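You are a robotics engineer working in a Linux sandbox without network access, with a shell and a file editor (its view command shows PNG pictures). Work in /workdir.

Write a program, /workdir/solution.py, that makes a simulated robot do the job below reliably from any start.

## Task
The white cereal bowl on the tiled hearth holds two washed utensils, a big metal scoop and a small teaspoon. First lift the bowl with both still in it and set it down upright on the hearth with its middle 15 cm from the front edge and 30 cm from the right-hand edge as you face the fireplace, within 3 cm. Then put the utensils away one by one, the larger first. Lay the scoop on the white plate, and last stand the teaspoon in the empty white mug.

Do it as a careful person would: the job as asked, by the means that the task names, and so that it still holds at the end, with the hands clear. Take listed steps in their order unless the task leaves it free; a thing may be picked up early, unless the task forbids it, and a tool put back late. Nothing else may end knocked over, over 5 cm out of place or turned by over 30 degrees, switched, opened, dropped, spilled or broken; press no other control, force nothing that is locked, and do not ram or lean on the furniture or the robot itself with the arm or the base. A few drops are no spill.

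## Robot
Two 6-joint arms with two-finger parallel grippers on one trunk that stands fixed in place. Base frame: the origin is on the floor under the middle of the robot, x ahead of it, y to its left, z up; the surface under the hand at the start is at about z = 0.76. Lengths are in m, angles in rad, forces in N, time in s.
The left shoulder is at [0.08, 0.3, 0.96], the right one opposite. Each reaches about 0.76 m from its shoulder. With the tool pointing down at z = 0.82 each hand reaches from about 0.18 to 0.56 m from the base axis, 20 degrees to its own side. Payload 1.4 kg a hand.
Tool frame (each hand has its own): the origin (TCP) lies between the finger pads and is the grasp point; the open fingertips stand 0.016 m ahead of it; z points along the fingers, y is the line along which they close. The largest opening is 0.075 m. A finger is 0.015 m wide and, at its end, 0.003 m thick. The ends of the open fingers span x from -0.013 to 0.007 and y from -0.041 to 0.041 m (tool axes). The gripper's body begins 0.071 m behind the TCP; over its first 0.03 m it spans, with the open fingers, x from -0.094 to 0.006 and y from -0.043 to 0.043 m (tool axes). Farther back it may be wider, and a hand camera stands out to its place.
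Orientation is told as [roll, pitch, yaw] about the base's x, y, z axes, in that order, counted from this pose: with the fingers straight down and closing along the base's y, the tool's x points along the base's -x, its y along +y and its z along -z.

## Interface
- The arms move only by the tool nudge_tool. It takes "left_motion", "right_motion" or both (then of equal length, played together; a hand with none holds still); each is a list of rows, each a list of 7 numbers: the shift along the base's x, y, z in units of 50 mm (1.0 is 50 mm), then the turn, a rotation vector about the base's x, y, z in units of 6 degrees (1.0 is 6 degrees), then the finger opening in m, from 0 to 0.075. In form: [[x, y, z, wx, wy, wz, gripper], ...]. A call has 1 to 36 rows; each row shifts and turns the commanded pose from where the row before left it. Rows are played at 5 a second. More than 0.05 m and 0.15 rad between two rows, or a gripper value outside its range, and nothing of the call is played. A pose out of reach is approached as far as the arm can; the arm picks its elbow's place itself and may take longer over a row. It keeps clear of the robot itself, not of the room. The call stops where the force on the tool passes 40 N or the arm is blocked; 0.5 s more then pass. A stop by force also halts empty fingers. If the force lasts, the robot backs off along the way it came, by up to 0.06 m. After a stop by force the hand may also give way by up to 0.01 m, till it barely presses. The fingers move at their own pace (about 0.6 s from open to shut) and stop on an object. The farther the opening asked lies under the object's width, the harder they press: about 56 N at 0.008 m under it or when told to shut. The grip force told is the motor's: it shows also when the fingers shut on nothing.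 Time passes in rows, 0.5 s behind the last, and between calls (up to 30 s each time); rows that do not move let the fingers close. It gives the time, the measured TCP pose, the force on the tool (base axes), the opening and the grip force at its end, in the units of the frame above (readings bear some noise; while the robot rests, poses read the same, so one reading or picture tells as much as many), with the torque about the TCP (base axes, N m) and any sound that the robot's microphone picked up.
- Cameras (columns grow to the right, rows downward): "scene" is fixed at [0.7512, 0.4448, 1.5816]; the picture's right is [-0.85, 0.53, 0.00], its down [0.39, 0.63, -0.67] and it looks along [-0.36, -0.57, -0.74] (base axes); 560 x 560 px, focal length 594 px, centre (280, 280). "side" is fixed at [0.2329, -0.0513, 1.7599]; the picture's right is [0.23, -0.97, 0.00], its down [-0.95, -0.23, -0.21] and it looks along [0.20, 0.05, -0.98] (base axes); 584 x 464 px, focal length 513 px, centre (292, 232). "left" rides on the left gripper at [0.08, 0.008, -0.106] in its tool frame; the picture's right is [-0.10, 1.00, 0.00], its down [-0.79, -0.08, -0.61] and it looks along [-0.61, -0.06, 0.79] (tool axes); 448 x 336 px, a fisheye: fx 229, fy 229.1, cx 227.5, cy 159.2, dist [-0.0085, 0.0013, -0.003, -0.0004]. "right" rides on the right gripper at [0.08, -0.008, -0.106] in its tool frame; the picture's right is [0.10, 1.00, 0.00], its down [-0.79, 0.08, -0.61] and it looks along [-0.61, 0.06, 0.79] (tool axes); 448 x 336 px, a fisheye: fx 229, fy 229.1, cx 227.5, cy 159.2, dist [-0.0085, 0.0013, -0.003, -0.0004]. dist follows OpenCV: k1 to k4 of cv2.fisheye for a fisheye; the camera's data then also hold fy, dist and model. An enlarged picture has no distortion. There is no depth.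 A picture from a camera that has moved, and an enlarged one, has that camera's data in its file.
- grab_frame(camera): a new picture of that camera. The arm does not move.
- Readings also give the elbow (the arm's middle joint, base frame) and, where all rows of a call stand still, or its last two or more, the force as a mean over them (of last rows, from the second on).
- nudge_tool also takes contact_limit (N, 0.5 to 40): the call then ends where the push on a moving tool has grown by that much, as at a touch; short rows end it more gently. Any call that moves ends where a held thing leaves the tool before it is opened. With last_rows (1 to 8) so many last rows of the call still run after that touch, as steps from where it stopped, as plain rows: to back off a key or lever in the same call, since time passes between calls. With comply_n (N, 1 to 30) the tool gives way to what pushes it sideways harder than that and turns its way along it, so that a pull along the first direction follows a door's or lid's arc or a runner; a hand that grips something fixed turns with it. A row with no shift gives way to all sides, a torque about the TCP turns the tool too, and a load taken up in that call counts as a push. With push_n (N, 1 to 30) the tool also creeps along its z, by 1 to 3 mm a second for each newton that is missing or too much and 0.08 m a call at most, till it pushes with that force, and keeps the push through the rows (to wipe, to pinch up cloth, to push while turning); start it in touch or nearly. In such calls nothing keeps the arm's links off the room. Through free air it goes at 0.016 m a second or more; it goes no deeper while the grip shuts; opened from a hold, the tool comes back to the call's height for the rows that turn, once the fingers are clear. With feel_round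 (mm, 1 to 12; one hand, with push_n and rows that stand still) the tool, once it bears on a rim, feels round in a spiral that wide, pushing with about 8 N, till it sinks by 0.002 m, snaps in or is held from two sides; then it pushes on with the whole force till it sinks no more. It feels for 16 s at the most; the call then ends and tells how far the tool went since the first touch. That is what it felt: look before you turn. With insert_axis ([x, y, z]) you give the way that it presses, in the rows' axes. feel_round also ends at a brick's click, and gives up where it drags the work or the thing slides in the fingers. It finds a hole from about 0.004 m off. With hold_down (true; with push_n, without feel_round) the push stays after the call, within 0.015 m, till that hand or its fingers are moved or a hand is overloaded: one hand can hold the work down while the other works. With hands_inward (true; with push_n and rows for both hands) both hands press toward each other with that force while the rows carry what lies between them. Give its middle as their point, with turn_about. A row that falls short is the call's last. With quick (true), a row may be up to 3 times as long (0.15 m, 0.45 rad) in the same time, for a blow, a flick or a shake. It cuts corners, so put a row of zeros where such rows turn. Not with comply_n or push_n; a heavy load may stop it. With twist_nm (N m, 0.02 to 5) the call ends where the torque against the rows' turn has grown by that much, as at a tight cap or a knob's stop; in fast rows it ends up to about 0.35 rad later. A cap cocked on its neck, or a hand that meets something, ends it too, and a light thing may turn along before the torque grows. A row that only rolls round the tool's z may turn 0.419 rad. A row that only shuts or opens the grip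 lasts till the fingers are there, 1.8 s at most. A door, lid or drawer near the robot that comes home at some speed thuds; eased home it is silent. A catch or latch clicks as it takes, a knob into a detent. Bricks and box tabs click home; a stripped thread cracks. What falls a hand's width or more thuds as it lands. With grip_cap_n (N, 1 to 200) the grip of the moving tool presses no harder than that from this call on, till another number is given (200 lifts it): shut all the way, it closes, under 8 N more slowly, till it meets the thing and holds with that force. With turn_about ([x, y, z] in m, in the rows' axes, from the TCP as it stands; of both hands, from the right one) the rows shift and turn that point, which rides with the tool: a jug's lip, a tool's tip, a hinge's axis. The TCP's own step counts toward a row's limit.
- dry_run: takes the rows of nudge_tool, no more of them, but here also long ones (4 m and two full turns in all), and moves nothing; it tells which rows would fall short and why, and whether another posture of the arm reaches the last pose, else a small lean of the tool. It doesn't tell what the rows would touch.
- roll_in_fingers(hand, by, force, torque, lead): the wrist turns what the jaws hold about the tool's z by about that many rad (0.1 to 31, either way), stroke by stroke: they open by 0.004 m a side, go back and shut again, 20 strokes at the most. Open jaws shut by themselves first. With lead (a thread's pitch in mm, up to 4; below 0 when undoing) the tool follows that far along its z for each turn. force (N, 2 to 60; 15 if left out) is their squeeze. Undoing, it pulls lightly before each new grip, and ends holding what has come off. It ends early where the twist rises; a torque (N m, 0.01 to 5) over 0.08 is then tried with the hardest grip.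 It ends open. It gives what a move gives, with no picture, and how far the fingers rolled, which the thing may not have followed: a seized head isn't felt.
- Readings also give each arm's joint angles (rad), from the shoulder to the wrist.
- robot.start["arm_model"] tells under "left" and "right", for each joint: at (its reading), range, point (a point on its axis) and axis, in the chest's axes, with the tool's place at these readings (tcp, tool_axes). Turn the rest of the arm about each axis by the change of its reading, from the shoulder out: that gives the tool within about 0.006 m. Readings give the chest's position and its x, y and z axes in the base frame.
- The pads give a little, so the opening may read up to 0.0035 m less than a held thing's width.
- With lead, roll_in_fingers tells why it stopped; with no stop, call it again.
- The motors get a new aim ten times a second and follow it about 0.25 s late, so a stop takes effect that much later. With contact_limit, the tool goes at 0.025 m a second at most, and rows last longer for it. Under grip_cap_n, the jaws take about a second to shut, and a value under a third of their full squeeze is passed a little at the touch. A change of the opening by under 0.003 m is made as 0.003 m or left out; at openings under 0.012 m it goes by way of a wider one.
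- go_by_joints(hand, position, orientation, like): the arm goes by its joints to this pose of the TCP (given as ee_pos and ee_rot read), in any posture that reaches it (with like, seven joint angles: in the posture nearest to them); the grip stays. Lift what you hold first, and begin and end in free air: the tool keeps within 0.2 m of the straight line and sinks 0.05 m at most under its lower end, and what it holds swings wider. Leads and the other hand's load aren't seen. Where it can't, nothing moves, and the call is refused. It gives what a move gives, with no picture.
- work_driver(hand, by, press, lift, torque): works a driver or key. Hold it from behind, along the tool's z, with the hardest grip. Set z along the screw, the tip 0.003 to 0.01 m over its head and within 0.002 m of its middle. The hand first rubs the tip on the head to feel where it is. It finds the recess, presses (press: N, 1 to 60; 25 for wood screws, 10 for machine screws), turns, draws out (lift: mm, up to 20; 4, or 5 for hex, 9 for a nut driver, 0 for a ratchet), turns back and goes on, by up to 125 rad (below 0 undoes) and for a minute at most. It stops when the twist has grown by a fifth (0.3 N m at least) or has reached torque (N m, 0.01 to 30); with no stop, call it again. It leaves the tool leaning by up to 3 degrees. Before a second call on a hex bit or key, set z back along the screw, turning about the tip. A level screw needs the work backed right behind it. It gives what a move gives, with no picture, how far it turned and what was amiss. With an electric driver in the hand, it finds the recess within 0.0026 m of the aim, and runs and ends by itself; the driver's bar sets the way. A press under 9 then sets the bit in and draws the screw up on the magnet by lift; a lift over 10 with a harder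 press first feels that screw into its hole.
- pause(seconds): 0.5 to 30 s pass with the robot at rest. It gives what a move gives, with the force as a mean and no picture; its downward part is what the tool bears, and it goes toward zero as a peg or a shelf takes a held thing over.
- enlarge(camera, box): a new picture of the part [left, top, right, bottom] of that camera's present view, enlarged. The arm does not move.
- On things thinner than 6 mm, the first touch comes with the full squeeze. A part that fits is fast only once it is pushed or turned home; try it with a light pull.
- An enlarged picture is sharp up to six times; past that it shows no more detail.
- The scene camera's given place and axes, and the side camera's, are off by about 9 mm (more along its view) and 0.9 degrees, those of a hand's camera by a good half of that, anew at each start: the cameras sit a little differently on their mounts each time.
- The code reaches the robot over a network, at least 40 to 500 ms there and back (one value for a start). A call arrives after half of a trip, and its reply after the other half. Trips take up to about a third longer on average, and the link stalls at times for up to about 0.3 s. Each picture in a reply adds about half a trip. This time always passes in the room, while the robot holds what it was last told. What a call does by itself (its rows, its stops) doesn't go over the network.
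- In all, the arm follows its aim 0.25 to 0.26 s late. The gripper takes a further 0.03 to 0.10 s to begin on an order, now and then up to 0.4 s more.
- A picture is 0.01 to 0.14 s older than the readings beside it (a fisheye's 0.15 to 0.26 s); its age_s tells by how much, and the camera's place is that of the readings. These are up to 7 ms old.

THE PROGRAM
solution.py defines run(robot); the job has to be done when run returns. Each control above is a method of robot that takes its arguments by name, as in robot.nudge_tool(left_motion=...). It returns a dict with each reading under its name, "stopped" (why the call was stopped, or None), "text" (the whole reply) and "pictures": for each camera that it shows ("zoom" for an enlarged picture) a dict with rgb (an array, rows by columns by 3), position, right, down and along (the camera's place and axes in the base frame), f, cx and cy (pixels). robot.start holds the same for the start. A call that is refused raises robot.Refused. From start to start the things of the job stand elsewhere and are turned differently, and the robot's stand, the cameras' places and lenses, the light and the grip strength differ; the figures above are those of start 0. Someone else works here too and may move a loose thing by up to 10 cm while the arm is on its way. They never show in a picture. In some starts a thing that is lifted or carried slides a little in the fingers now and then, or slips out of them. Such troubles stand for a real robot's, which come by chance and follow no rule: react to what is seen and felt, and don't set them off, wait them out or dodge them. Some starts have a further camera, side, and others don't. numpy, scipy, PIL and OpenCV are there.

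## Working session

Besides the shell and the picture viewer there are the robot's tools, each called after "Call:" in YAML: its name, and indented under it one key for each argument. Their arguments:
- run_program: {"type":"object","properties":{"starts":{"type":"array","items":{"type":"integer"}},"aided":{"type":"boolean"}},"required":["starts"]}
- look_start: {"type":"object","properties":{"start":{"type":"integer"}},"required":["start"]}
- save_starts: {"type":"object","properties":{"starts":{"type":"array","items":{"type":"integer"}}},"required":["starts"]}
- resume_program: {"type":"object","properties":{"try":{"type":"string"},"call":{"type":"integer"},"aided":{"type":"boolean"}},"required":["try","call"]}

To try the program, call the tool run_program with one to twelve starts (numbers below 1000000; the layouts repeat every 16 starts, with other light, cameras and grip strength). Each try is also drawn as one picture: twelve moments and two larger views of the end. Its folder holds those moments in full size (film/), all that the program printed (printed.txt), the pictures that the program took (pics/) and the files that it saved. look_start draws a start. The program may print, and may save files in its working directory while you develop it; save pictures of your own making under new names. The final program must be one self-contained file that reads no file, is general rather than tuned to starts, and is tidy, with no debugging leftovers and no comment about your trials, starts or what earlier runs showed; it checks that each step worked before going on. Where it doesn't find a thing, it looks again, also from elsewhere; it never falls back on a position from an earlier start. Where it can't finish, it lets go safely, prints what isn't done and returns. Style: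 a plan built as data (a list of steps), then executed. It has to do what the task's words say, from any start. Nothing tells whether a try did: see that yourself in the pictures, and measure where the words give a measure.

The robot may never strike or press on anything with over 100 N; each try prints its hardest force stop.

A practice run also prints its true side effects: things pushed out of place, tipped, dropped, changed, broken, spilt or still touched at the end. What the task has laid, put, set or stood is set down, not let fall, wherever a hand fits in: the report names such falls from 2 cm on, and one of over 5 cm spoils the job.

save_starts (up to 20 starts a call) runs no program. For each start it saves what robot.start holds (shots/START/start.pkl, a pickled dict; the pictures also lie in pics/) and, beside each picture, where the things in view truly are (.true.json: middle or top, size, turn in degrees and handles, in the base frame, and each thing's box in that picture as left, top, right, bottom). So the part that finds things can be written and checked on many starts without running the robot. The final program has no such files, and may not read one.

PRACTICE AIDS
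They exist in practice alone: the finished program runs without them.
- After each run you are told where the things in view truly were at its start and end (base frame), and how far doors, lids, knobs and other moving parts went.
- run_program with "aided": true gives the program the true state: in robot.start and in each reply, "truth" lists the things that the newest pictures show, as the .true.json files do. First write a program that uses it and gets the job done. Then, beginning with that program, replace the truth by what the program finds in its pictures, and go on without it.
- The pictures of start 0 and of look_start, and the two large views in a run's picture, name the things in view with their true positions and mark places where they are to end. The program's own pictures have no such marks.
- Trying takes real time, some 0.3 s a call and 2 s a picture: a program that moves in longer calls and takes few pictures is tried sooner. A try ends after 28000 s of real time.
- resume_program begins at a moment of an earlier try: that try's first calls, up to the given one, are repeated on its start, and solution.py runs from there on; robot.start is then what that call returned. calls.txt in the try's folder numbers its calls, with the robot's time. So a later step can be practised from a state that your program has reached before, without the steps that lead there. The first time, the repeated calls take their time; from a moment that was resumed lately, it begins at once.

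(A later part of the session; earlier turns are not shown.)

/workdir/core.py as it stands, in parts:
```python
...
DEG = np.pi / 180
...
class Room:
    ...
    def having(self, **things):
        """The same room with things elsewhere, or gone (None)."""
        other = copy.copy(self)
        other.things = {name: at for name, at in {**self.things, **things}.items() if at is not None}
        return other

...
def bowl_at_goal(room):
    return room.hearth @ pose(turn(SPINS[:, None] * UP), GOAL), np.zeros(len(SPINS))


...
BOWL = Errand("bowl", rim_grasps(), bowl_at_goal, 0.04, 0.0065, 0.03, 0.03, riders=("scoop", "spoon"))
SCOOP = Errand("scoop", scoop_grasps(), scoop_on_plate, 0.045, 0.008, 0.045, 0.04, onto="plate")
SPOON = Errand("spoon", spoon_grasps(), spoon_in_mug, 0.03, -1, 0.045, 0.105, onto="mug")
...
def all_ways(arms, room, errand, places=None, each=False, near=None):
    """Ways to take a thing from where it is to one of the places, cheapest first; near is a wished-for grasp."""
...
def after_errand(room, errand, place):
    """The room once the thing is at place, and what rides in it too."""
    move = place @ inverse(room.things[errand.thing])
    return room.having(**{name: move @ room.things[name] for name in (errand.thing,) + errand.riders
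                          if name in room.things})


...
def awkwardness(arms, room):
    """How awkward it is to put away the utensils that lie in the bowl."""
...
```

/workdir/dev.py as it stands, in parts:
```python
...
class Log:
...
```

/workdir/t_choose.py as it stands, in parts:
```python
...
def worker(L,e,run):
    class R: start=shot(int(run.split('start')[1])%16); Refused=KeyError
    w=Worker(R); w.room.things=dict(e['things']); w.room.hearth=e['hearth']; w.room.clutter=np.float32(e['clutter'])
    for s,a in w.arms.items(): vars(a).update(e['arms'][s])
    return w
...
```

View /workdir/v/a.png

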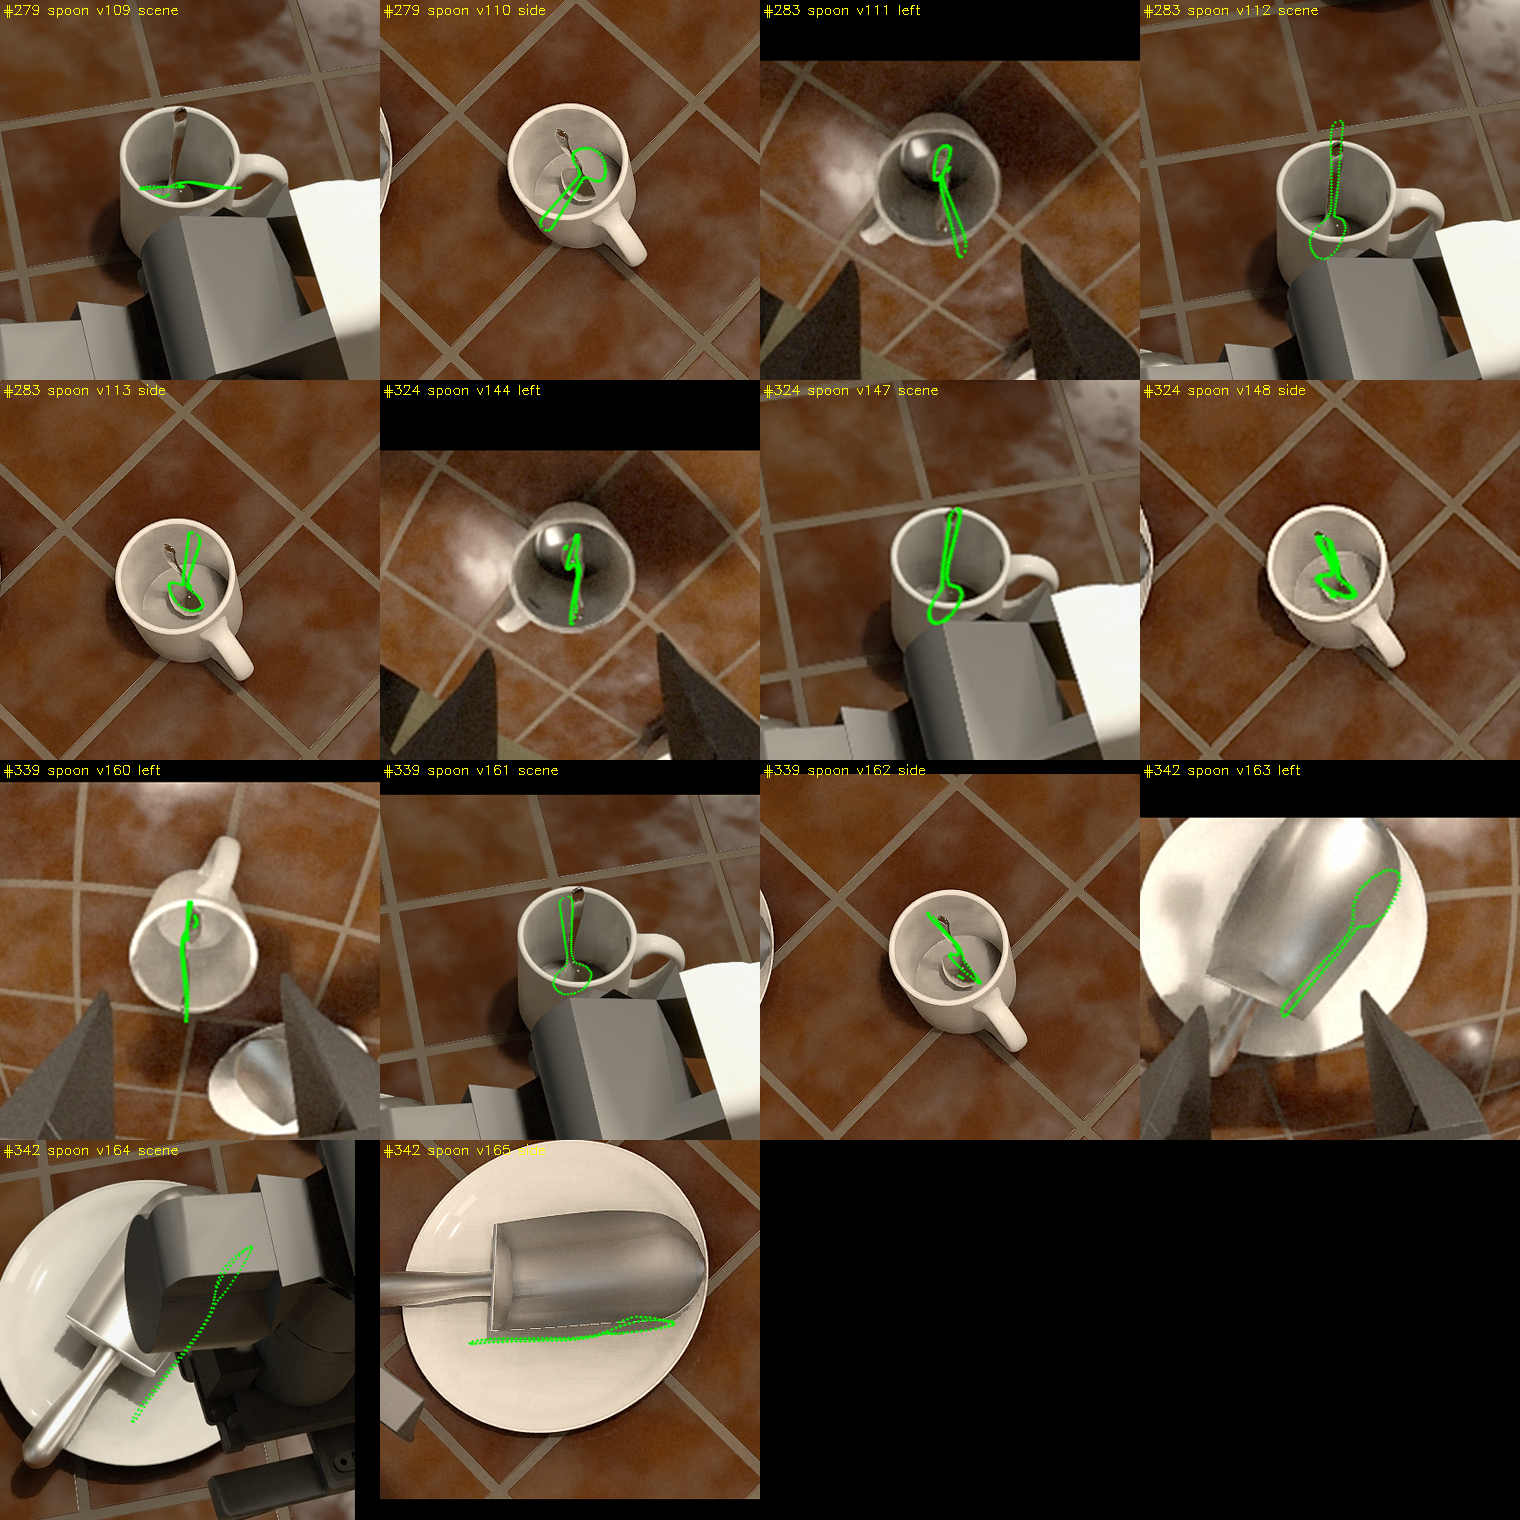

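```bash
cd /workdir && cat > t_aw.py <<'EOF'
from t_choose import *
run=sys.argv[1]; L=Log(run)
print('spin ',' '.join('%4.0f'%(np.arctan2(p[1,0],p[0,0])/DEG) for p in bowl_at_goal(worker(L,next(e for e in L.log if e['tag']=='choose'),run).room)[0]))
for k,e in list((k,e) for k,e in enumerate(L.log) if e['tag']=='choose')[:int(sys.argv[2])]:
    w=worker(L,e,run); r=w.room; arms=w.arms.values()
    print(k,'bowl hd %.0f'%(np.arctan2(*r.things['bowl'][1::-1,0])/DEG),'scoop hd %.0f'%(np.arctan2(*r.things['scoop'][1::-1,0])/DEG),r.things['scoop'][:3,3],'now',awkwardness(arms,r))
    for nm,er in (('scoop',SCOOP),('spoon',SPOON)):
        out=[]
        for p in bowl_at_goal(r)[0]:
            l=after_errand(r,BOWL,p)
            if nm=='spoon': l=l.having(scoop=None)
            ws=all_ways(arms,l,er); out.append('%s%3.1f'%(ws[0].arm.side[0],ws[0].cost) if ws else '  - ')
        print(nm,' '.join(out))
EOF
OMP_NUM_THREADS=1 python t_aw.py 037_start42 3
```

```text
spin  -136 -120 -106  -90  -75  -60  -45  -31  -15   -1   15   30   44   60   74   90  104  120  134  150  164  180 -165 -150
26 bowl hd 0 scoop hd -32 [0.716 0.451 0.841] now 16
scoop l1.1 l1.2 l0.9 l1.0 l1.4 l2.3 l3.2   -    -    -    -  l3.9 l1.7 l1.0 l0.8 l0.7 l0.5 l0.5 l0.5 l0.6 l0.6 l0.7 l0.7 l0.7
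spoon   -    -    -  l5.1 l4.6 l4.6 l1.8 l2.3 l1.8 l1.1 l1.1 l1.1 l1.1 l1.3 l1.9 l3.3 l3.4 l4.4   -  r3.1   -    -    -    - 
68 bowl hd -60 scoop hd -95 [ 0.571 -0.041  0.839] now 10.048076457794023
scoop l1.1 l1.2 l0.9 l1.0 l1.4 l2.1 l3.7   -    -    -    -    -  l1.5 l1.0 l0.8 l0.6 l0.4 l0.5 l0.5 l0.5 l0.6 l0.6 l0.8 l0.9
spoon   -    -    -    -    -    -  l2.7 l2.5 l1.8 l1.8 l1.8 l1.8 l1.9 l2.4 l3.3   -    -    -    -  r3.3   -    -    -    - 
110 bowl hd -1 scoop hd -33 [ 0.587 -0.002  0.839] now 8.566224766299829
scoop l1.3 l1.4 l0.9 l1.0 l1.5 l2.5   -    -    -    -    -    -  l1.7 l1.2 l0.9 l0.8 l0.7 l0.7 l0.7 l0.7 l0.8 l0.8 l0.8 l1.0
spoon   -    -    -  l3.9 l3.1 l2.0 l1.4 l0.7 l0.7 l0.6 l0.5 l0.5 l0.5 l0.8 l1.3 l1.3 l2.2 l3.3 r2.0 r1.7 r1.6 r2.2 r3.1   - 
```

```bash
cd /workdir && wc -l src/*.py && cat src/j_find.py
```

```text
   221 src/a_geom.py
   120 src/b_tiles.py
   167 src/c_shapes.py
    84 src/d_kin.py
    57 src/e_body.py
   220 src/f_arm.py
   144 src/g_room.py
   266 src/h_grasps.py
    96 src/i_sight.py
   310 src/j_find.py
    61 src/k_hearth.py
   204 src/l_watch.py
   300 src/m_job.py
  2250 total

# ----------------------------------------------------------------------------- finding things by their outlines

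TILE_RED = 0.3  # the tiles are redder than this, crockery and steel are not
CROCKERY, UTENSILS, BYSTANDERS = ("plate", "bowl", "mug"), ("scoop", "spoon"), ("shaker", "glass")
FOOT = {"plate": 0.085, "bowl": 0.06, "mug": 0.035, "glass": 0.035, "shaker": 0.02}  # radius kept free of others
SLIDING, SPINNING, LOOSE = np.array([(1, 1, 0, 0, 0, 0), (1, 1, 0, 0, 0, 1), (1, 1, 1, 1, 1, 1)])


@dataclass
class Sighting:
    at: np.ndarray
    score: float
    seen: float  # how much of the outline is in sight, summed over the views
    agrees: float  # how much of that lies on edges
    second: float  # how much of the outline the second-best view bears out

    def beats(self, score, agrees):
        return self.score > score and self.agrees > agrees


def depths(view, things):
    """Distance of the nearest of these things behind every fourth pixel."""
    table = np.full(view.size[::-1] // 4 + 1, 9, np.float32)
    for name, at in things.items():
        points = carry(at, SHAPES[name].surface)
        pixels = view.pixels(points)
        inside = view.inside(pixels, 0)
        columns, rows = (pixels[inside] / 4).astype(int).T
        np.minimum.at(table, (rows, columns), np.linalg.norm(points[inside] - view.place, axis=1))
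    return cv2.morphologyEx(table, cv2.MORPH_OPEN, np.ones((3, 3), np.uint8))


def depth_at(view, table, pixels):
    columns, rows = np.moveaxis((np.clip(pixels, 0, view.size - 1) / 4).astype(int), -1, 0)
    return table[rows, columns]


def outline_in(view, name, poses, every=1):
    """Points, pixels, normals in the picture and seen lengths of a thing's outline, for a stack of poses."""
    points, ways, lengths = SHAPES[name].contour(carry(inverse(poses), view.place[None])[:, 0], every)
    points = carry(poses, points)
    return points, *view.outline(points, ways @ np.swapaxes(poses[:, :3, :3], 1, 2)), lengths


def along_lines(view, pixels, normals, frame, width, period=9):
    """Whether edges run along the lines of a square grid that lies on the hearth in this frame."""
    here, ahead = (carry(inverse(frame), onto_level(view.place, view.rays(part), LEVEL))[:, :2]
                   for part in (pixels, pixels + normals[:, ::-1] * [1, -1]))
    close = np.abs(wrapped(here, period)) < width / 2 + 1.5 * np.linalg.norm(ahead - here, axis=1, keepdims=True)
    return np.any(close & (np.abs(unit(ahead - here)) < 0.3), 1)


def unexplained_edges(view, things, depth):
    """Pixels and normals of a view's edges, but for the hearth's own, its joints' and those of these things."""
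    pixels, normals = view.edges()
    explained = along_lines(view, pixels, normals, view.tiles, GROUT + 0.0024, TILE)
    if view.hearth is not None:
        explained |= along_lines(view, pixels, normals, view.hearth, 0.012)
    explained &= depth_at(view, depth, pixels) > 5
    for name, at in things.items():
        points, own, own_normals, lengths = (part[0] for part in outline_in(view, name, at[None]))
        shows = (lengths > 0) & (np.linalg.norm(points - view.place, axis=1) < depth_at(view, depth, own) + 0.02)
        if shows.any():
            size = view.detail(at[:3, 3])
            distance, nearest = cKDTree(own[shows]).query(pixels, distance_upper_bound=2 + 0.004 * size)
            near = np.flatnonzero(np.isfinite(distance))
            own, own_normals = own[shows][nearest[near]], own_normals[shows][nearest[near]]
            explained[near] |= ((np.abs(np.sum((pixels[near] - own) * own_normals, 1)) < 1 + 0.0012 * size)
                                & (np.abs(np.sum(normals[near] * own_normals, 1)) > 0.93))
    return pixels[~explained], normals[~explained]


class EdgeTable:
    """For any pixel and direction: how far the nearest edge that runs that way is, and how crowded such edges are."""

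    WAYS, SCALE = 12, np.float32([8, 1500])

    def __init__(self, size, pixels, normals):
        self.size, layers = size, []
        for angle in np.arange(self.WAYS) * np.pi / self.WAYS:
            mask = np.zeros(size[::-1], np.uint8)
            columns, rows = pixels[np.abs(normals @ heading(angle)[:2]) > np.cos(16 * DEG)].T
            mask[rows, columns] = 1
            both = cv2.distanceTransform(1 - mask, cv2.DIST_L2, 3), cv2.boxFilter(mask, cv2.CV_32F, (61, 61))
            layers.append(cv2.merge([cv2.convertScaleAbs(part, alpha=k) for part, k in zip(both, self.SCALE.tolist())]))
        self.table = np.concatenate(layers)

    def near(self, pixels, normals):
        way = np.rint(np.arctan2(normals[..., 1], normals[..., 0]) * self.WAYS / np.pi) % self.WAYS
        rows = np.clip(pixels, 0, self.size - 1) + way[..., None] * [0, self.size[1]]
        return np.moveaxis(lookup(self.table, rows) / self.SCALE, -1, 0)


class Matcher:
    """Tells how well one thing, at this or that pose, agrees with a set of views."""

    def __init__(self, name, views, things, veils=()):
        """The thing can show in front of other things, but not in front of those among veils."""
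        self.name, self.shape, self.views = name, SHAPES[name], views
        others = {other: at for other, at in things.items() if other not in (name, "glass")}
        self.depths = [depths(view, others) for view in views]
        self.edges = [EdgeTable(view.size, *unexplained_edges(view, others if name in UTENSILS else {}, depth))
                      for view, depth in zip(views, self.depths)]
        for view, depth in zip(views, self.depths):
            depth[depths(view, {veil: things[veil] for veil in veils}) < 5] = 0

    def redness(self, poses, count=30):
        """In how many views, as a sum of shares, the thing would cover tiles that are in plain sight."""
        points = carry(poses, self.shape.balls[::len(self.shape.balls) // count + 1, :3])
        total = np.zeros(len(poses))
        for view in self.views:
            pixels = view.pixels(points)
            total += np.mean(view.free(pixels) * np.clip((lookup(view.red, pixels) - TILE_RED) / 0.15, 0, 1), -1)
        return total * {"glass": 0, "shaker": 0.3, "spoon": 0.5}.get(self.name, 1)

    def tally(self, poses, slack, every=1):
        """For each view: the share of the outline in sight, the share on edges, and what chance would give."""
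        result = []
        for view, depth, edges in zip(self.views, self.depths, self.edges):
            points, pixels, normals, lengths = outline_in(view, self.name, poses, every)
            far = np.linalg.norm(points - view.place, axis=-1)
            weights = lengths * view.free(pixels) * (far < depth_at(view, depth, pixels) + 0.003) / self.shape.length
            distance, crowding = edges.near(pixels, normals)
            spread = np.hypot(slack * view.focal[0] / far, 0.9)
            hits, chance = np.exp(-0.5 * (distance / spread) ** 2), 1 - np.exp(-2.5 * spread * crowding)
            result.append([np.sum(weights * part, -1) for part in (1, hits, chance)])
        return np.moveaxis(np.array(result), 1, 0)

    def score(self, poses, slack, every=1):
        scores = []
        for part in np.array_split(poses, len(poses) // 500 + 1):
            seen, hits, chance = self.tally(part, slack, every).sum(1)
            scores.append(hits - chance - 0.15 * seen - 0.5 * self.redness(part))
        return np.concatenate(scores)

    def judge(self, at, doubt):
        tallies = self.tally(at[None], 0.0012)[..., 0]
        seen, hits, chance = tallies.sum(1)
        return Sighting(at, self.score(at[None], 0.0012)[0] - doubt, seen, (hits - chance) / max(seen - chance, 0.05),
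                        np.sort(np.r_[0, tallies[1] - tallies[2]])[-2])

    def best(self, poses, freedom, doubt=lambda poses: 0, keep=96):
        """Improve the most promising of these poses, ever more exactly and ever fewer of them."""
        rng = np.random.default_rng(0)
        middle = pose(np.eye(3), self.shape.middle)
        extent = np.ptp(self.shape.surface, axis=0) / 2
        scale = np.r_[1, 1, 1, 1.3 / np.sqrt(np.sum(extent ** 2) - extent ** 2)] * freedom
        marks = self.shape.middle + np.diag(extent)[:1 + 2 * (self.name in UTENSILS)] * freedom[5]

        def varied(poses, steps):
            return poses @ nudged(middle, steps * scale) @ inverse(middle)

        def value(poses, slack, pieces):
            return self.score(poses, slack, len(self.shape.outline) // pieces + 1) - doubt(poses)

        def distinct(poses, values, count, apart):
            poses = poses[np.argsort(-values)[:count * 30]]
            places = np.c_[carry(poses, marks).reshape(len(poses), -1), poses[:, :3, 3]]
            alike = cKDTree(places).query_pairs(apart, output_type="ndarray")
            return np.delete(poses, alike[:, 1], 0)[:count]

        values = self.score(poses, 0.003, len(self.shape.outline) // 50 + 1)
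        for stride, slack in ((0.005, 0.003), (0.004, 0.0025), (0.003, 0.002), (0.002, 0.0015)):
            poses, keep = distinct(poses, values, keep, 2.5 * stride), max(keep // 2, 3)
            for _ in range(4 if freedom[3] else 2):
                steps = rng.normal(size=(len(poses), 24, 6)) * stride * rng.uniform(0.2, 1.2, (len(poses), 24, 1))
                tries = varied(poses[:, None], steps * (np.arange(24) > 0)[:, None])
                values = value(tries.reshape(-1, 4, 4), slack, 60).reshape(len(poses), -1)
                poses, values = tries[np.arange(len(poses)), values.argmax(1)], values.max(1)
        found = []
        for at in distinct(poses, values, 3, 0.005):
            for slack in (0.002, 0.001):
                step, top = climb(lambda steps: value(varied(at, steps), slack, 200), np.zeros(6), [slack] * 6,
                                  rounds=6 if freedom[3] else 3, crowd=64)
                at = varied(at, step)
            found.append((top, at))
        at = max(found, key=lambda pair: pair[0])[1]
        return self.judge(at, np.sum(doubt(at[None])))


def lying_poses(name, things, middle, radius, seed, count=6000):
    """Random poses in which a utensil could lie, with its middle within radius."""
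    rng = np.random.default_rng(seed)
    shape = SHAPES[name]
    places = middle + heading(rng.uniform(0, 2 * np.pi, count)) * radius * np.sqrt(rng.uniform(size=(count, 1)))
    kind = rng.uniform(size=count)
    roll = np.where(kind < 0.25, rng.uniform(0, 2 * np.pi, count), rng.normal(0, 0.3, count) + np.pi * (kind > 0.8))
    spin, roll = turn(rng.uniform(0, 2 * np.pi, (count, 1)) * UP), turn(roll[:, None] * [1, 0, 0])
    cover = shape.balls[::len(shape.balls) // 24 + 1, :3]
    best = pose(spin, places + UP)
    for pitch in np.array([0, 5, -5, 11, -11, 18, -18, 26, -26, 35, -35, 45, -45]) * DEG:
        poses = pose(spin @ turn(np.array([0, pitch, 0])) @ roll, places)
        points = carry(poses, cover - shape.middle)
        poses[:, 2, 3] += np.max(ground(points, things, 0.01) - points[..., 2], -1) + rng.normal(0, 0.002, count)
        best = np.where(poses[:, 2:3, 3:] < best[:, 2:3, 3:], poses, best)
    return best @ pose(np.eye(3), -shape.middle)


def unrest(name, things, hearth):
    """How far a utensil floats, sinks into something, stands on edge or end, or lies off the hearth."""
    def doubt(poses):
        points = carry(poses, SHAPES[name].balls[:, :3])
        floats = np.min(points[..., 2] - ground(points, things, 0.012), -1) - 0.008
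        sinks = np.max(ground(points, things) - points[..., 2], -1) - 0.008
        in_mug = np.linalg.norm((points - things["mug"][:3, 3]) / [0.033, 0.033, 0.09], 8, axis=-1).min(-1) < 1
        outside = 0 if hearth is None else 0.025 - carry(inverse(hearth), points.mean(1))[:, :2].min(1)
        steep = np.maximum(np.abs(poses[:, 2, :2]) - [0.66, 0.6], 0) @ [2, 0.6]
        return 12 * np.maximum(np.maximum(floats, sinks), 0) + 20 * np.maximum(outside, 0) + 0.2 * in_mug + steep
    return doubt


def find_standing(name, views, things, middle, half):
    """The best place on the hearth for a piece of crockery or the glass, within half of middle."""
    matcher = Matcher(name, views, things)
    spin = np.arctan2(*things[name][1::-1, 0]) if name in things else 0
    poses = pose(turn(spin * UP), level_grid(middle, half, 0.007, LEVEL).reshape(-1, 3))
    crowding = np.zeros(len(poses))
    for other, at in things.items():
        if other != name and other not in UTENSILS:
            crowding += 9 * (np.linalg.norm(poses[:, :2, 3] - at[:2, 3], axis=1) < FOOT[name] + FOOT[other])
    unlikely = crowding + matcher.redness(poses, 8)
    sighting = matcher.best(poses[unlikely < unlikely.min() + 0.8], SLIDING, keep=16 if half > 0.03 else 3)
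    if name == "mug" and half > 0.03:
        spins = turn(np.arange(0, 360, 8)[:, None] * DEG * UP)
        sighting = matcher.best(pose(spins, sighting.at[:3, 3]), SPINNING, keep=4)
    return sighting


def find_fallen(name, views, things, middle, half):
    """The best pose for a bowl that has had a fall: upright, or tipped onto its wall."""
    upright = find_standing(name, views, things, middle, max(half, 0.08))
    tilts = turn(heading(SPINS)[:, None] * 48 * DEG)
    places = level_grid(upright.at[:3, 3], 0.07, 0.007, LEVEL).reshape(-1, 3)
    poses = pose(tilts, places + rested(pose(tilts, LEVEL * UP), name, {})[..., :3, 3] - LEVEL * UP)

    def doubt(poses):
        return 12 * np.maximum(np.abs(rested(poses, name, {})[:, 2, 3] - poses[:, 2, 3]) - 0.003, 0)

    tipped = Matcher(name, views, things).best(poses.reshape(-1, 4, 4), LOOSE, doubt, keep=24)
    return tipped if tipped.at[2, 2] < 0.93 and tipped.score > 1.1 * upright.score + 0.02 else upright


def find_lying(name, views, things, middle, radius):
    """The best resting pose for a utensil within radius of middle, unless it plainly lies as it did."""
    veils = ["scoop"] if name == "spoon" and "scoop" in things else []  # its gleams look like a teaspoon
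    matcher, doubt, poses = Matcher(name, views, things, veils), unrest(name, things, views[0].hearth), []
    if name in things:
        steps = np.random.default_rng(0).normal(size=(2000, 6)) * [0.005, 0.005, 0.005, 0.06, 0.06, 0.06]
        sighting = matcher.best(nudged(things[name], steps), LOOSE, doubt, keep=12)
        if sighting.beats(0.3, 0.68):
            return sighting
        poses = [sighting.at[None]]
    poses += [lying_poses(name, things, middle, radius, seed) for seed in range(int(200 * radius))]
    return matcher.best(np.concatenate(poses), LOOSE, doubt)


def find_held(name, views, things, tool, held):
    """The best pose for a thing in the fingers, which may have swung or slid from held (in the tool frame)."""
    rng = np.random.default_rng(0)
    count, loose = (20000, 1) if name in UTENSILS else (2000, 0.35)
    steps = rng.normal(size=(count, 6)) * [0.005, 0.003, 0.005, 0.12 * loose, 0.3 * loose, 0.15 * loose]
    own = rng.normal(size=(count, 6)) * {"spoon": (0.006, 0, 0, 1.2, 0, 0), "scoop": (0.006, 0, 0, 0.25, 0, 0)}.get(name, 0)
    expected = tool @ held
    poses = tool @ nudged(np.eye(4), steps) @ held @ nudged(np.eye(4), own)
    poses[0] = expected
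    pinch = carry(inverse(held), np.zeros((1, 3))) * ((1, 0, 0) if name in UTENSILS else 1)

    def doubt(poses):
        slid = np.linalg.norm(carry(poses, pinch) - carry(expected, pinch), axis=-1)[:, 0]
        swung = np.linalg.norm(poses[:, :3, 0] - expected[:3, 0], axis=1)
        off_pads = SHAPES[name].distance(np.eye(4), (inverse(poses) @ tool)[:, :3, 3]) - 0.017
        askew = np.abs(poses[:, :3, 0] @ tool[:3, 1]) - 0.04 if name in UTENSILS else 0
        return (np.interp(slid, [0.003, 0.008, 0.1], [0, 0.03, 0.22]) + 40 * np.maximum(off_pads, 0) + 0.12 * swung
                + 0.6 * np.maximum(askew, 0) + 0.02 * sizes(step_between(expected, poses))[:, 1])

    return Matcher(name, views, things).best(poses, LOOSE, doubt, keep=64 if name in UTENSILS else 8)


def find_in_mug(views, things):
    """The best pose for the teaspoon with its tip on the mug's bottom."""
    rng = np.random.default_rng(0)
    count, mug = 20000, things["mug"][:3, 3]
    tips = mug + 0.009 * UP + heading(rng.uniform(0, 2 * np.pi, count)) * rng.uniform(0, 0.032, (count, 1))
    rims = mug + 0.095 * UP + heading(rng.uniform(0, 2 * np.pi, count)) * 0.033
    down = unit(tips - rims)
    across = unit(np.cross(down, heading(rng.uniform(0, 2 * np.pi, count))))
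    poses = pose(np.stack([down, across, np.cross(down, across)], -1), tips - 0.07 * down)

    def doubt(poses):
        tips = carry(poses, np.array([[0.07, 0, 0]]))[:, 0] - mug
        return 12 * (np.maximum(np.hypot(tips[:, 0], tips[:, 1]) - 0.036, 0) + np.maximum(np.abs(tips[:, 2] - 0.009) - 0.006, 0))

    return Matcher("spoon", views, things).best(poses, LOOSE, doubt, keep=32)


def place_on_things(view, things):
    """The pose, near the view's own, from which the crockery's outlines best fit the picture; None if none does."""
    matchers = [Matcher(name, [view], things) for name in CROCKERY if name in things]
    spread = np.repeat([0.003, 0.012], 3)

    def score(steps, slack):
        moves = view.pose @ inverse(nudged(view.pose, steps))
        fit = sum(matcher.score(moves @ things[matcher.name], slack, 2) for matcher in matchers)
        return fit - 0.006 * np.sum((steps / spread) ** 2, 1)

    step = np.zeros(6)
    for slack in (0.003, 0.0015, 0.001):
        step, top = climb(lambda steps: score(steps, slack), step, spread * slack / 0.003)
    return nudged(view.pose, step) if top > 0.08 else None
```

```bash
cd /workdir && cat src/l_watch.py
```

```text
# ----------------------------------------------------------------------------- keeping track of things

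# Poses of the left hand (place, azimuth, lean, roll); the right hand's are their mirror images.
RAISED = (0.42, 0.3, 0.98), 0, 0.12, 0
SURVEY = [((0.58, 0.28, 1.05), 0, 0.6, 1.8), ((0.56, 0.1, 1.05), -0.4, 0.65, -1.8)]
PARKED = (0.28, 0.55, 0.98), 0.9, 0.3, 0
LABELS = {"bowl": "bowl", "plate": "plate", "mug": "mug", "scoop": "scoop", "spoon": "teaspoon"}
# The least score and agreement of a sighting that can be believed.
CONVINCING = {"bowl": (0.07, 0.36), "plate": (0.1, 0.45), "mug": (0.12, 0.45), "glass": (0.08, 0.33),
              "shaker": (0.17, 0.42), "scoop": (0.17, 0.48), "spoon": (0.14, 0.55)}
CONVINCING_HELD = {"bowl": (0.04, 0.36), "scoop": (0.1, 0.45), "spoon": (0.08, 0.45)}
SECOND_VIEW = 0.09  # one view doesn't tell how far off a thing is: another has to bear out this much of it
IN_REACH = (0.75, 0), 0.6  # middle and half the side of the square in which things are looked for


class Trouble(Exception):
    """Something is not as a step needs it."""


def hand_pose(arm, place, azimuth, lean, roll):
    sign = 1 if arm.side == "left" else -1
    return tool_pose(np.multiply(place, [1, sign, 1]), sign * azimuth, lean, sign * roll)


class Watcher:
    """Finds the hearth and the things on it, and keeps the room up to date."""

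    def __init__(self, robot):
        self.robot = robot
        self.arms = {side: Arm(robot, side) for side in ("left", "right")}
        self.sight, self.room = Sight(robot, self.arms), Room()
        self.bowl_fell, self.witnesses = False, {name: [] for name in UTENSILS}

    def other_balls(self, arm):
        other = next(other for other in self.arms.values() if other is not arm)
        return other.balls(other.tool, WIDE)

    def route(self, arm, start, end, load):
        finder = level_route if "bowl" in load else free_route
        return finder(arm, self.room.having(**dict.fromkeys(load)), start, end, load, self.other_balls(arm))

    def travel(self, arm, tool):
        path, cost = self.route(arm, arm.tool, tool, arm.load)
        if cost >= BARRED:
            raise Trouble("there is no clear way for the arm")
        stop = arm.follow(path, STEADY if "bowl" in arm.load else EASY if arm.load else BRISK)
        if stop and not arm.load:
            raise Trouble(stop)

    def park(self, arm):
        """Take an empty hand out of the way; if it is hemmed in, straight up first."""
        home = hand_pose(arm, *PARKED)
        for _ in range(4):
            try:
                if arm.miss(home) > 0.04:
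                    self.travel(arm, home)
                return
            except Trouble:
                arm.follow(line(arm.tool, shifted(arm.tool, 0.04 * UP)), STEADY)

    def peer(self, point, turns=0):
        """A picture of a point from an empty hand's camera close by, in a list; turns picks another side."""
        azimuth, lean, roll, far = combinations(SPINS[6:19], np.arange(0, 1.1, 0.2), np.arange(-6, 7) * 0.3,
                                                [0.22, 0.3]).T
        axes = tool_pose(np.zeros(3), azimuth, lean, roll)
        options = []
        for arm in (arm for arm in self.arms.values() if not arm.load):
            cameras, spare = axes @ arm.mount, self.other_balls(arm)
            rays = cameras[:, :3, :3] @ unit([0, -0.33, 1])
            tools = shifted(axes, point - far[:, None] * rays - cameras[:, :3, 3])
            costs = 2 * rays[:, 2] + 0.1 * np.abs(roll) + far + 0.8 * bool(turns) * rays @ heading(2.1 * turns)
            for ahead in np.linspace(0.05, 0.2, 6):
                gaps = np.linalg.norm((point - ahead * rays)[:, None] - spare[:, :3], axis=-1) - spare[:, 3]
                costs += 30 * np.maximum(0.035 - gaps.min(1), 0)
            costs += BARRED * ((arm.margin(tools) < 0.15) | (self.room.arm_gaps(arm, tools, WIDE, spare) < 0.04))
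            options.append((costs.min(), tools[costs.argmin()], arm))
        cost, tool, arm = min(options, key=lambda option: option[0])
        if cost > BARRED / 2:
            return []
        arm.opening, views = WIDE, []
        with contextlib.suppress(Trouble):
            self.travel(arm, tool)
            views.append(self.sight.view(arm.side))
        self.park(arm)
        return views

    def believe(self, name, sighting):
        convincing = sighting.beats(*CONVINCING[name])
        if convincing:
            self.room = self.room.having(**{name: sighting.at})
        return convincing

    def discover(self, name, views):
        """Look for a standing thing all over the hearth."""
        sighting = find_standing(name, views, self.room.things, *IN_REACH)
        plain = sighting.score > 2 * CONVINCING[name][0]
        if plain:
            self.room = self.room.having(**{name: sighting.at})
        return plain

    def survey(self):
        """Look over the hearth with every camera: for its corner, the crockery and whatever else is there."""
        views = []
        self.sight.anchor(self.robot.start["pictures"])
        for arm in self.arms.values():
            arm.opening = WIDE
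            if arm.tool[2, 3] < RAISED[0][2] - 0.03:
                arm.follow(line(arm.tool, shifted(arm.tool, (0, 0, 0.06))), BRISK)
            self.travel(arm, hand_pose(arm, *RAISED))
            if not self.sight.fixed and not self.sight.anchor(self.sight.fresh_pictures()):
                raise Trouble("no fixed camera shows the hearth's tiles")
            own = [self.sight.view(arm.side)]
            for spot in SURVEY:
                self.travel(arm, hand_pose(arm, *spot))
                own.append(self.sight.view(arm.side))
            arm.fingers = finger_shift(own, arm.mount, arm.width)
            views += [self.sight.mask(view) for view in own if view.placed]
            self.park(arm)
        overview = self.sight.overview()
        views += overview
        for name in CROCKERY:
            if not any(self.discover(name, views + (self.peer(np.r_[spot, LEVEL + 0.1]) if spot else []))
                       for spot in (None, (0.5, 0.3), (0.65, 0), (0.5, -0.3))):
                raise Trouble(f"the {name} is not to be seen")
        self.discover("shaker", views)
        self.discover("glass", overview)  # it shows too faintly to the hands' cameras
        bowl = self.room.middle("bowl")
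        self.locate_utensil("scoop", self.sight.close_ups(bowl, 0.15), bowl, 0.06)
        for turns in range(3):
            hearth, plainness = find_hearth(views, self.sight.tiles)
            self.room.clutter = find_clutter(views, self.room.things, self.sight.tiles, hearth)
            if plainness.min() > 1.0:
                self.room.hearth = self.sight.hearth = hearth
                return
            views += self.peer(carry(hearth, np.array([[0.12, 0.05 + 0.05 * turns, 0.05]]))[0], turns)
        raise Trouble("the hearth's edges are not plain to see")

    def locate_crockery(self, name, views):
        """Bring a standing thing's place up to date. True if it was found, None if its place is hidden."""
        things = self.room.things
        find = find_fallen if name == "bowl" and self.bowl_fell else find_standing
        sighting = find(name, views, things, things[name][:3, 3], 0.01)
        if sighting.agrees > 0.6 and self.believe(name, sighting):
            return True
        farther = find(name, views, things, things[name][:3, 3], 0.22)
        if farther.score > max(sighting.score + 0.05, 1.5 * CONVINCING[name][0]) and self.believe(name, farther):
            move = farther.at[:3, 3] - things[name][:3, 3]
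            riders = [rider for rider in UTENSILS if name in CROCKERY
                      and self.room.having(**{name: things[name]}).within(rider, name)]
            self.room = self.room.having(**{rider: shifted(things[rider], move) for rider in riders})
            return True
        return self.believe(name, sighting) or (None if sighting.seen < 0.25 else False)

    def sight_utensil(self, name, views, middle, radius):
        things = self.room.things
        sightings = [find_lying(name, views, things, middle, radius)]
        if name == "spoon" and np.linalg.norm((things["mug"][:3, 3] - middle)[:2]) < radius + 0.04:
            sightings.append(find_in_mug(views, things))
        return max(sightings, key=lambda sighting: sighting.score)

    def locate_utensil(self, name, views, middle, radius, second=0.0):
        """Bring a utensil's pose up to date. True if it was found, and borne out so far by a second view."""
        sighting = self.sight_utensil(name, views, middle, radius) if views else None
        if not sighting or sighting.second < second or not self.believe(name, sighting):
            return False
        self.witnesses[name] = views
        return True

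    def search(self, name, overview):
        """Look for a utensil that isn't plain to see where it was: round about, then from a hand."""
        last = self.room.middle(name if name in self.room.things else "bowl")
        spots = [last] + [self.room.things[other][:3, 3] for other in ("bowl", "mug", "plate")]
        for turns, spot in enumerate(spots):
            views = self.peer(spot, turns)
            if self.locate_utensil(name, views + self.sight.close_ups(spot, 0.15), spot, 0.06):
                return
            if turns == 0 or np.linalg.norm(spot - last) > 0.12:
                hint = self.sight_utensil(name, views + (self.sight.close_ups(spot, 0.32) or overview), spot, 0.25)
                spot = carry(hint.at, SHAPES[name].middle[None])[0]
                if self.locate_utensil(name, self.peer(spot) + self.sight.close_ups(spot, 0.15), spot, 0.04):
                    return
        raise Trouble(f"the {LABELS[name]} is not to be seen")

    def take_stock(self):
        """With the hands parked, see where everything is now."""
        overview = self.sight.overview()
        for name in self.room.things.keys() & set(BYSTANDERS):
            self.locate_crockery(name, overview)
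        for name in CROCKERY:
            middle = self.room.middle(name)
            if (name != "bowl" or not self.bowl_fell) and self.locate_crockery(name, overview):
                continue
            if not any(self.locate_crockery(name, overview + self.peer(middle, turns)) for turns in range(3)):
                raise Trouble(f"the {name} is not to be seen")
        seen_at, views = np.zeros(3), []
        for name in UTENSILS:
            middle = self.room.middle(name if name in self.room.things else "bowl")
            if np.linalg.norm(middle - seen_at) > 0.06:
                seen_at, views = middle, self.sight.close_ups(middle, 0.15)
            is_next = self.room.within("scoop", "plate") == (name == "spoon")
            found = self.locate_utensil(name, views, middle, 0.05, SECOND_VIEW * is_next)
            if not found and not (name == "spoon" and self.room.within("scoop", "bowl")):  # it can hide there
                self.search(name, overview)
```

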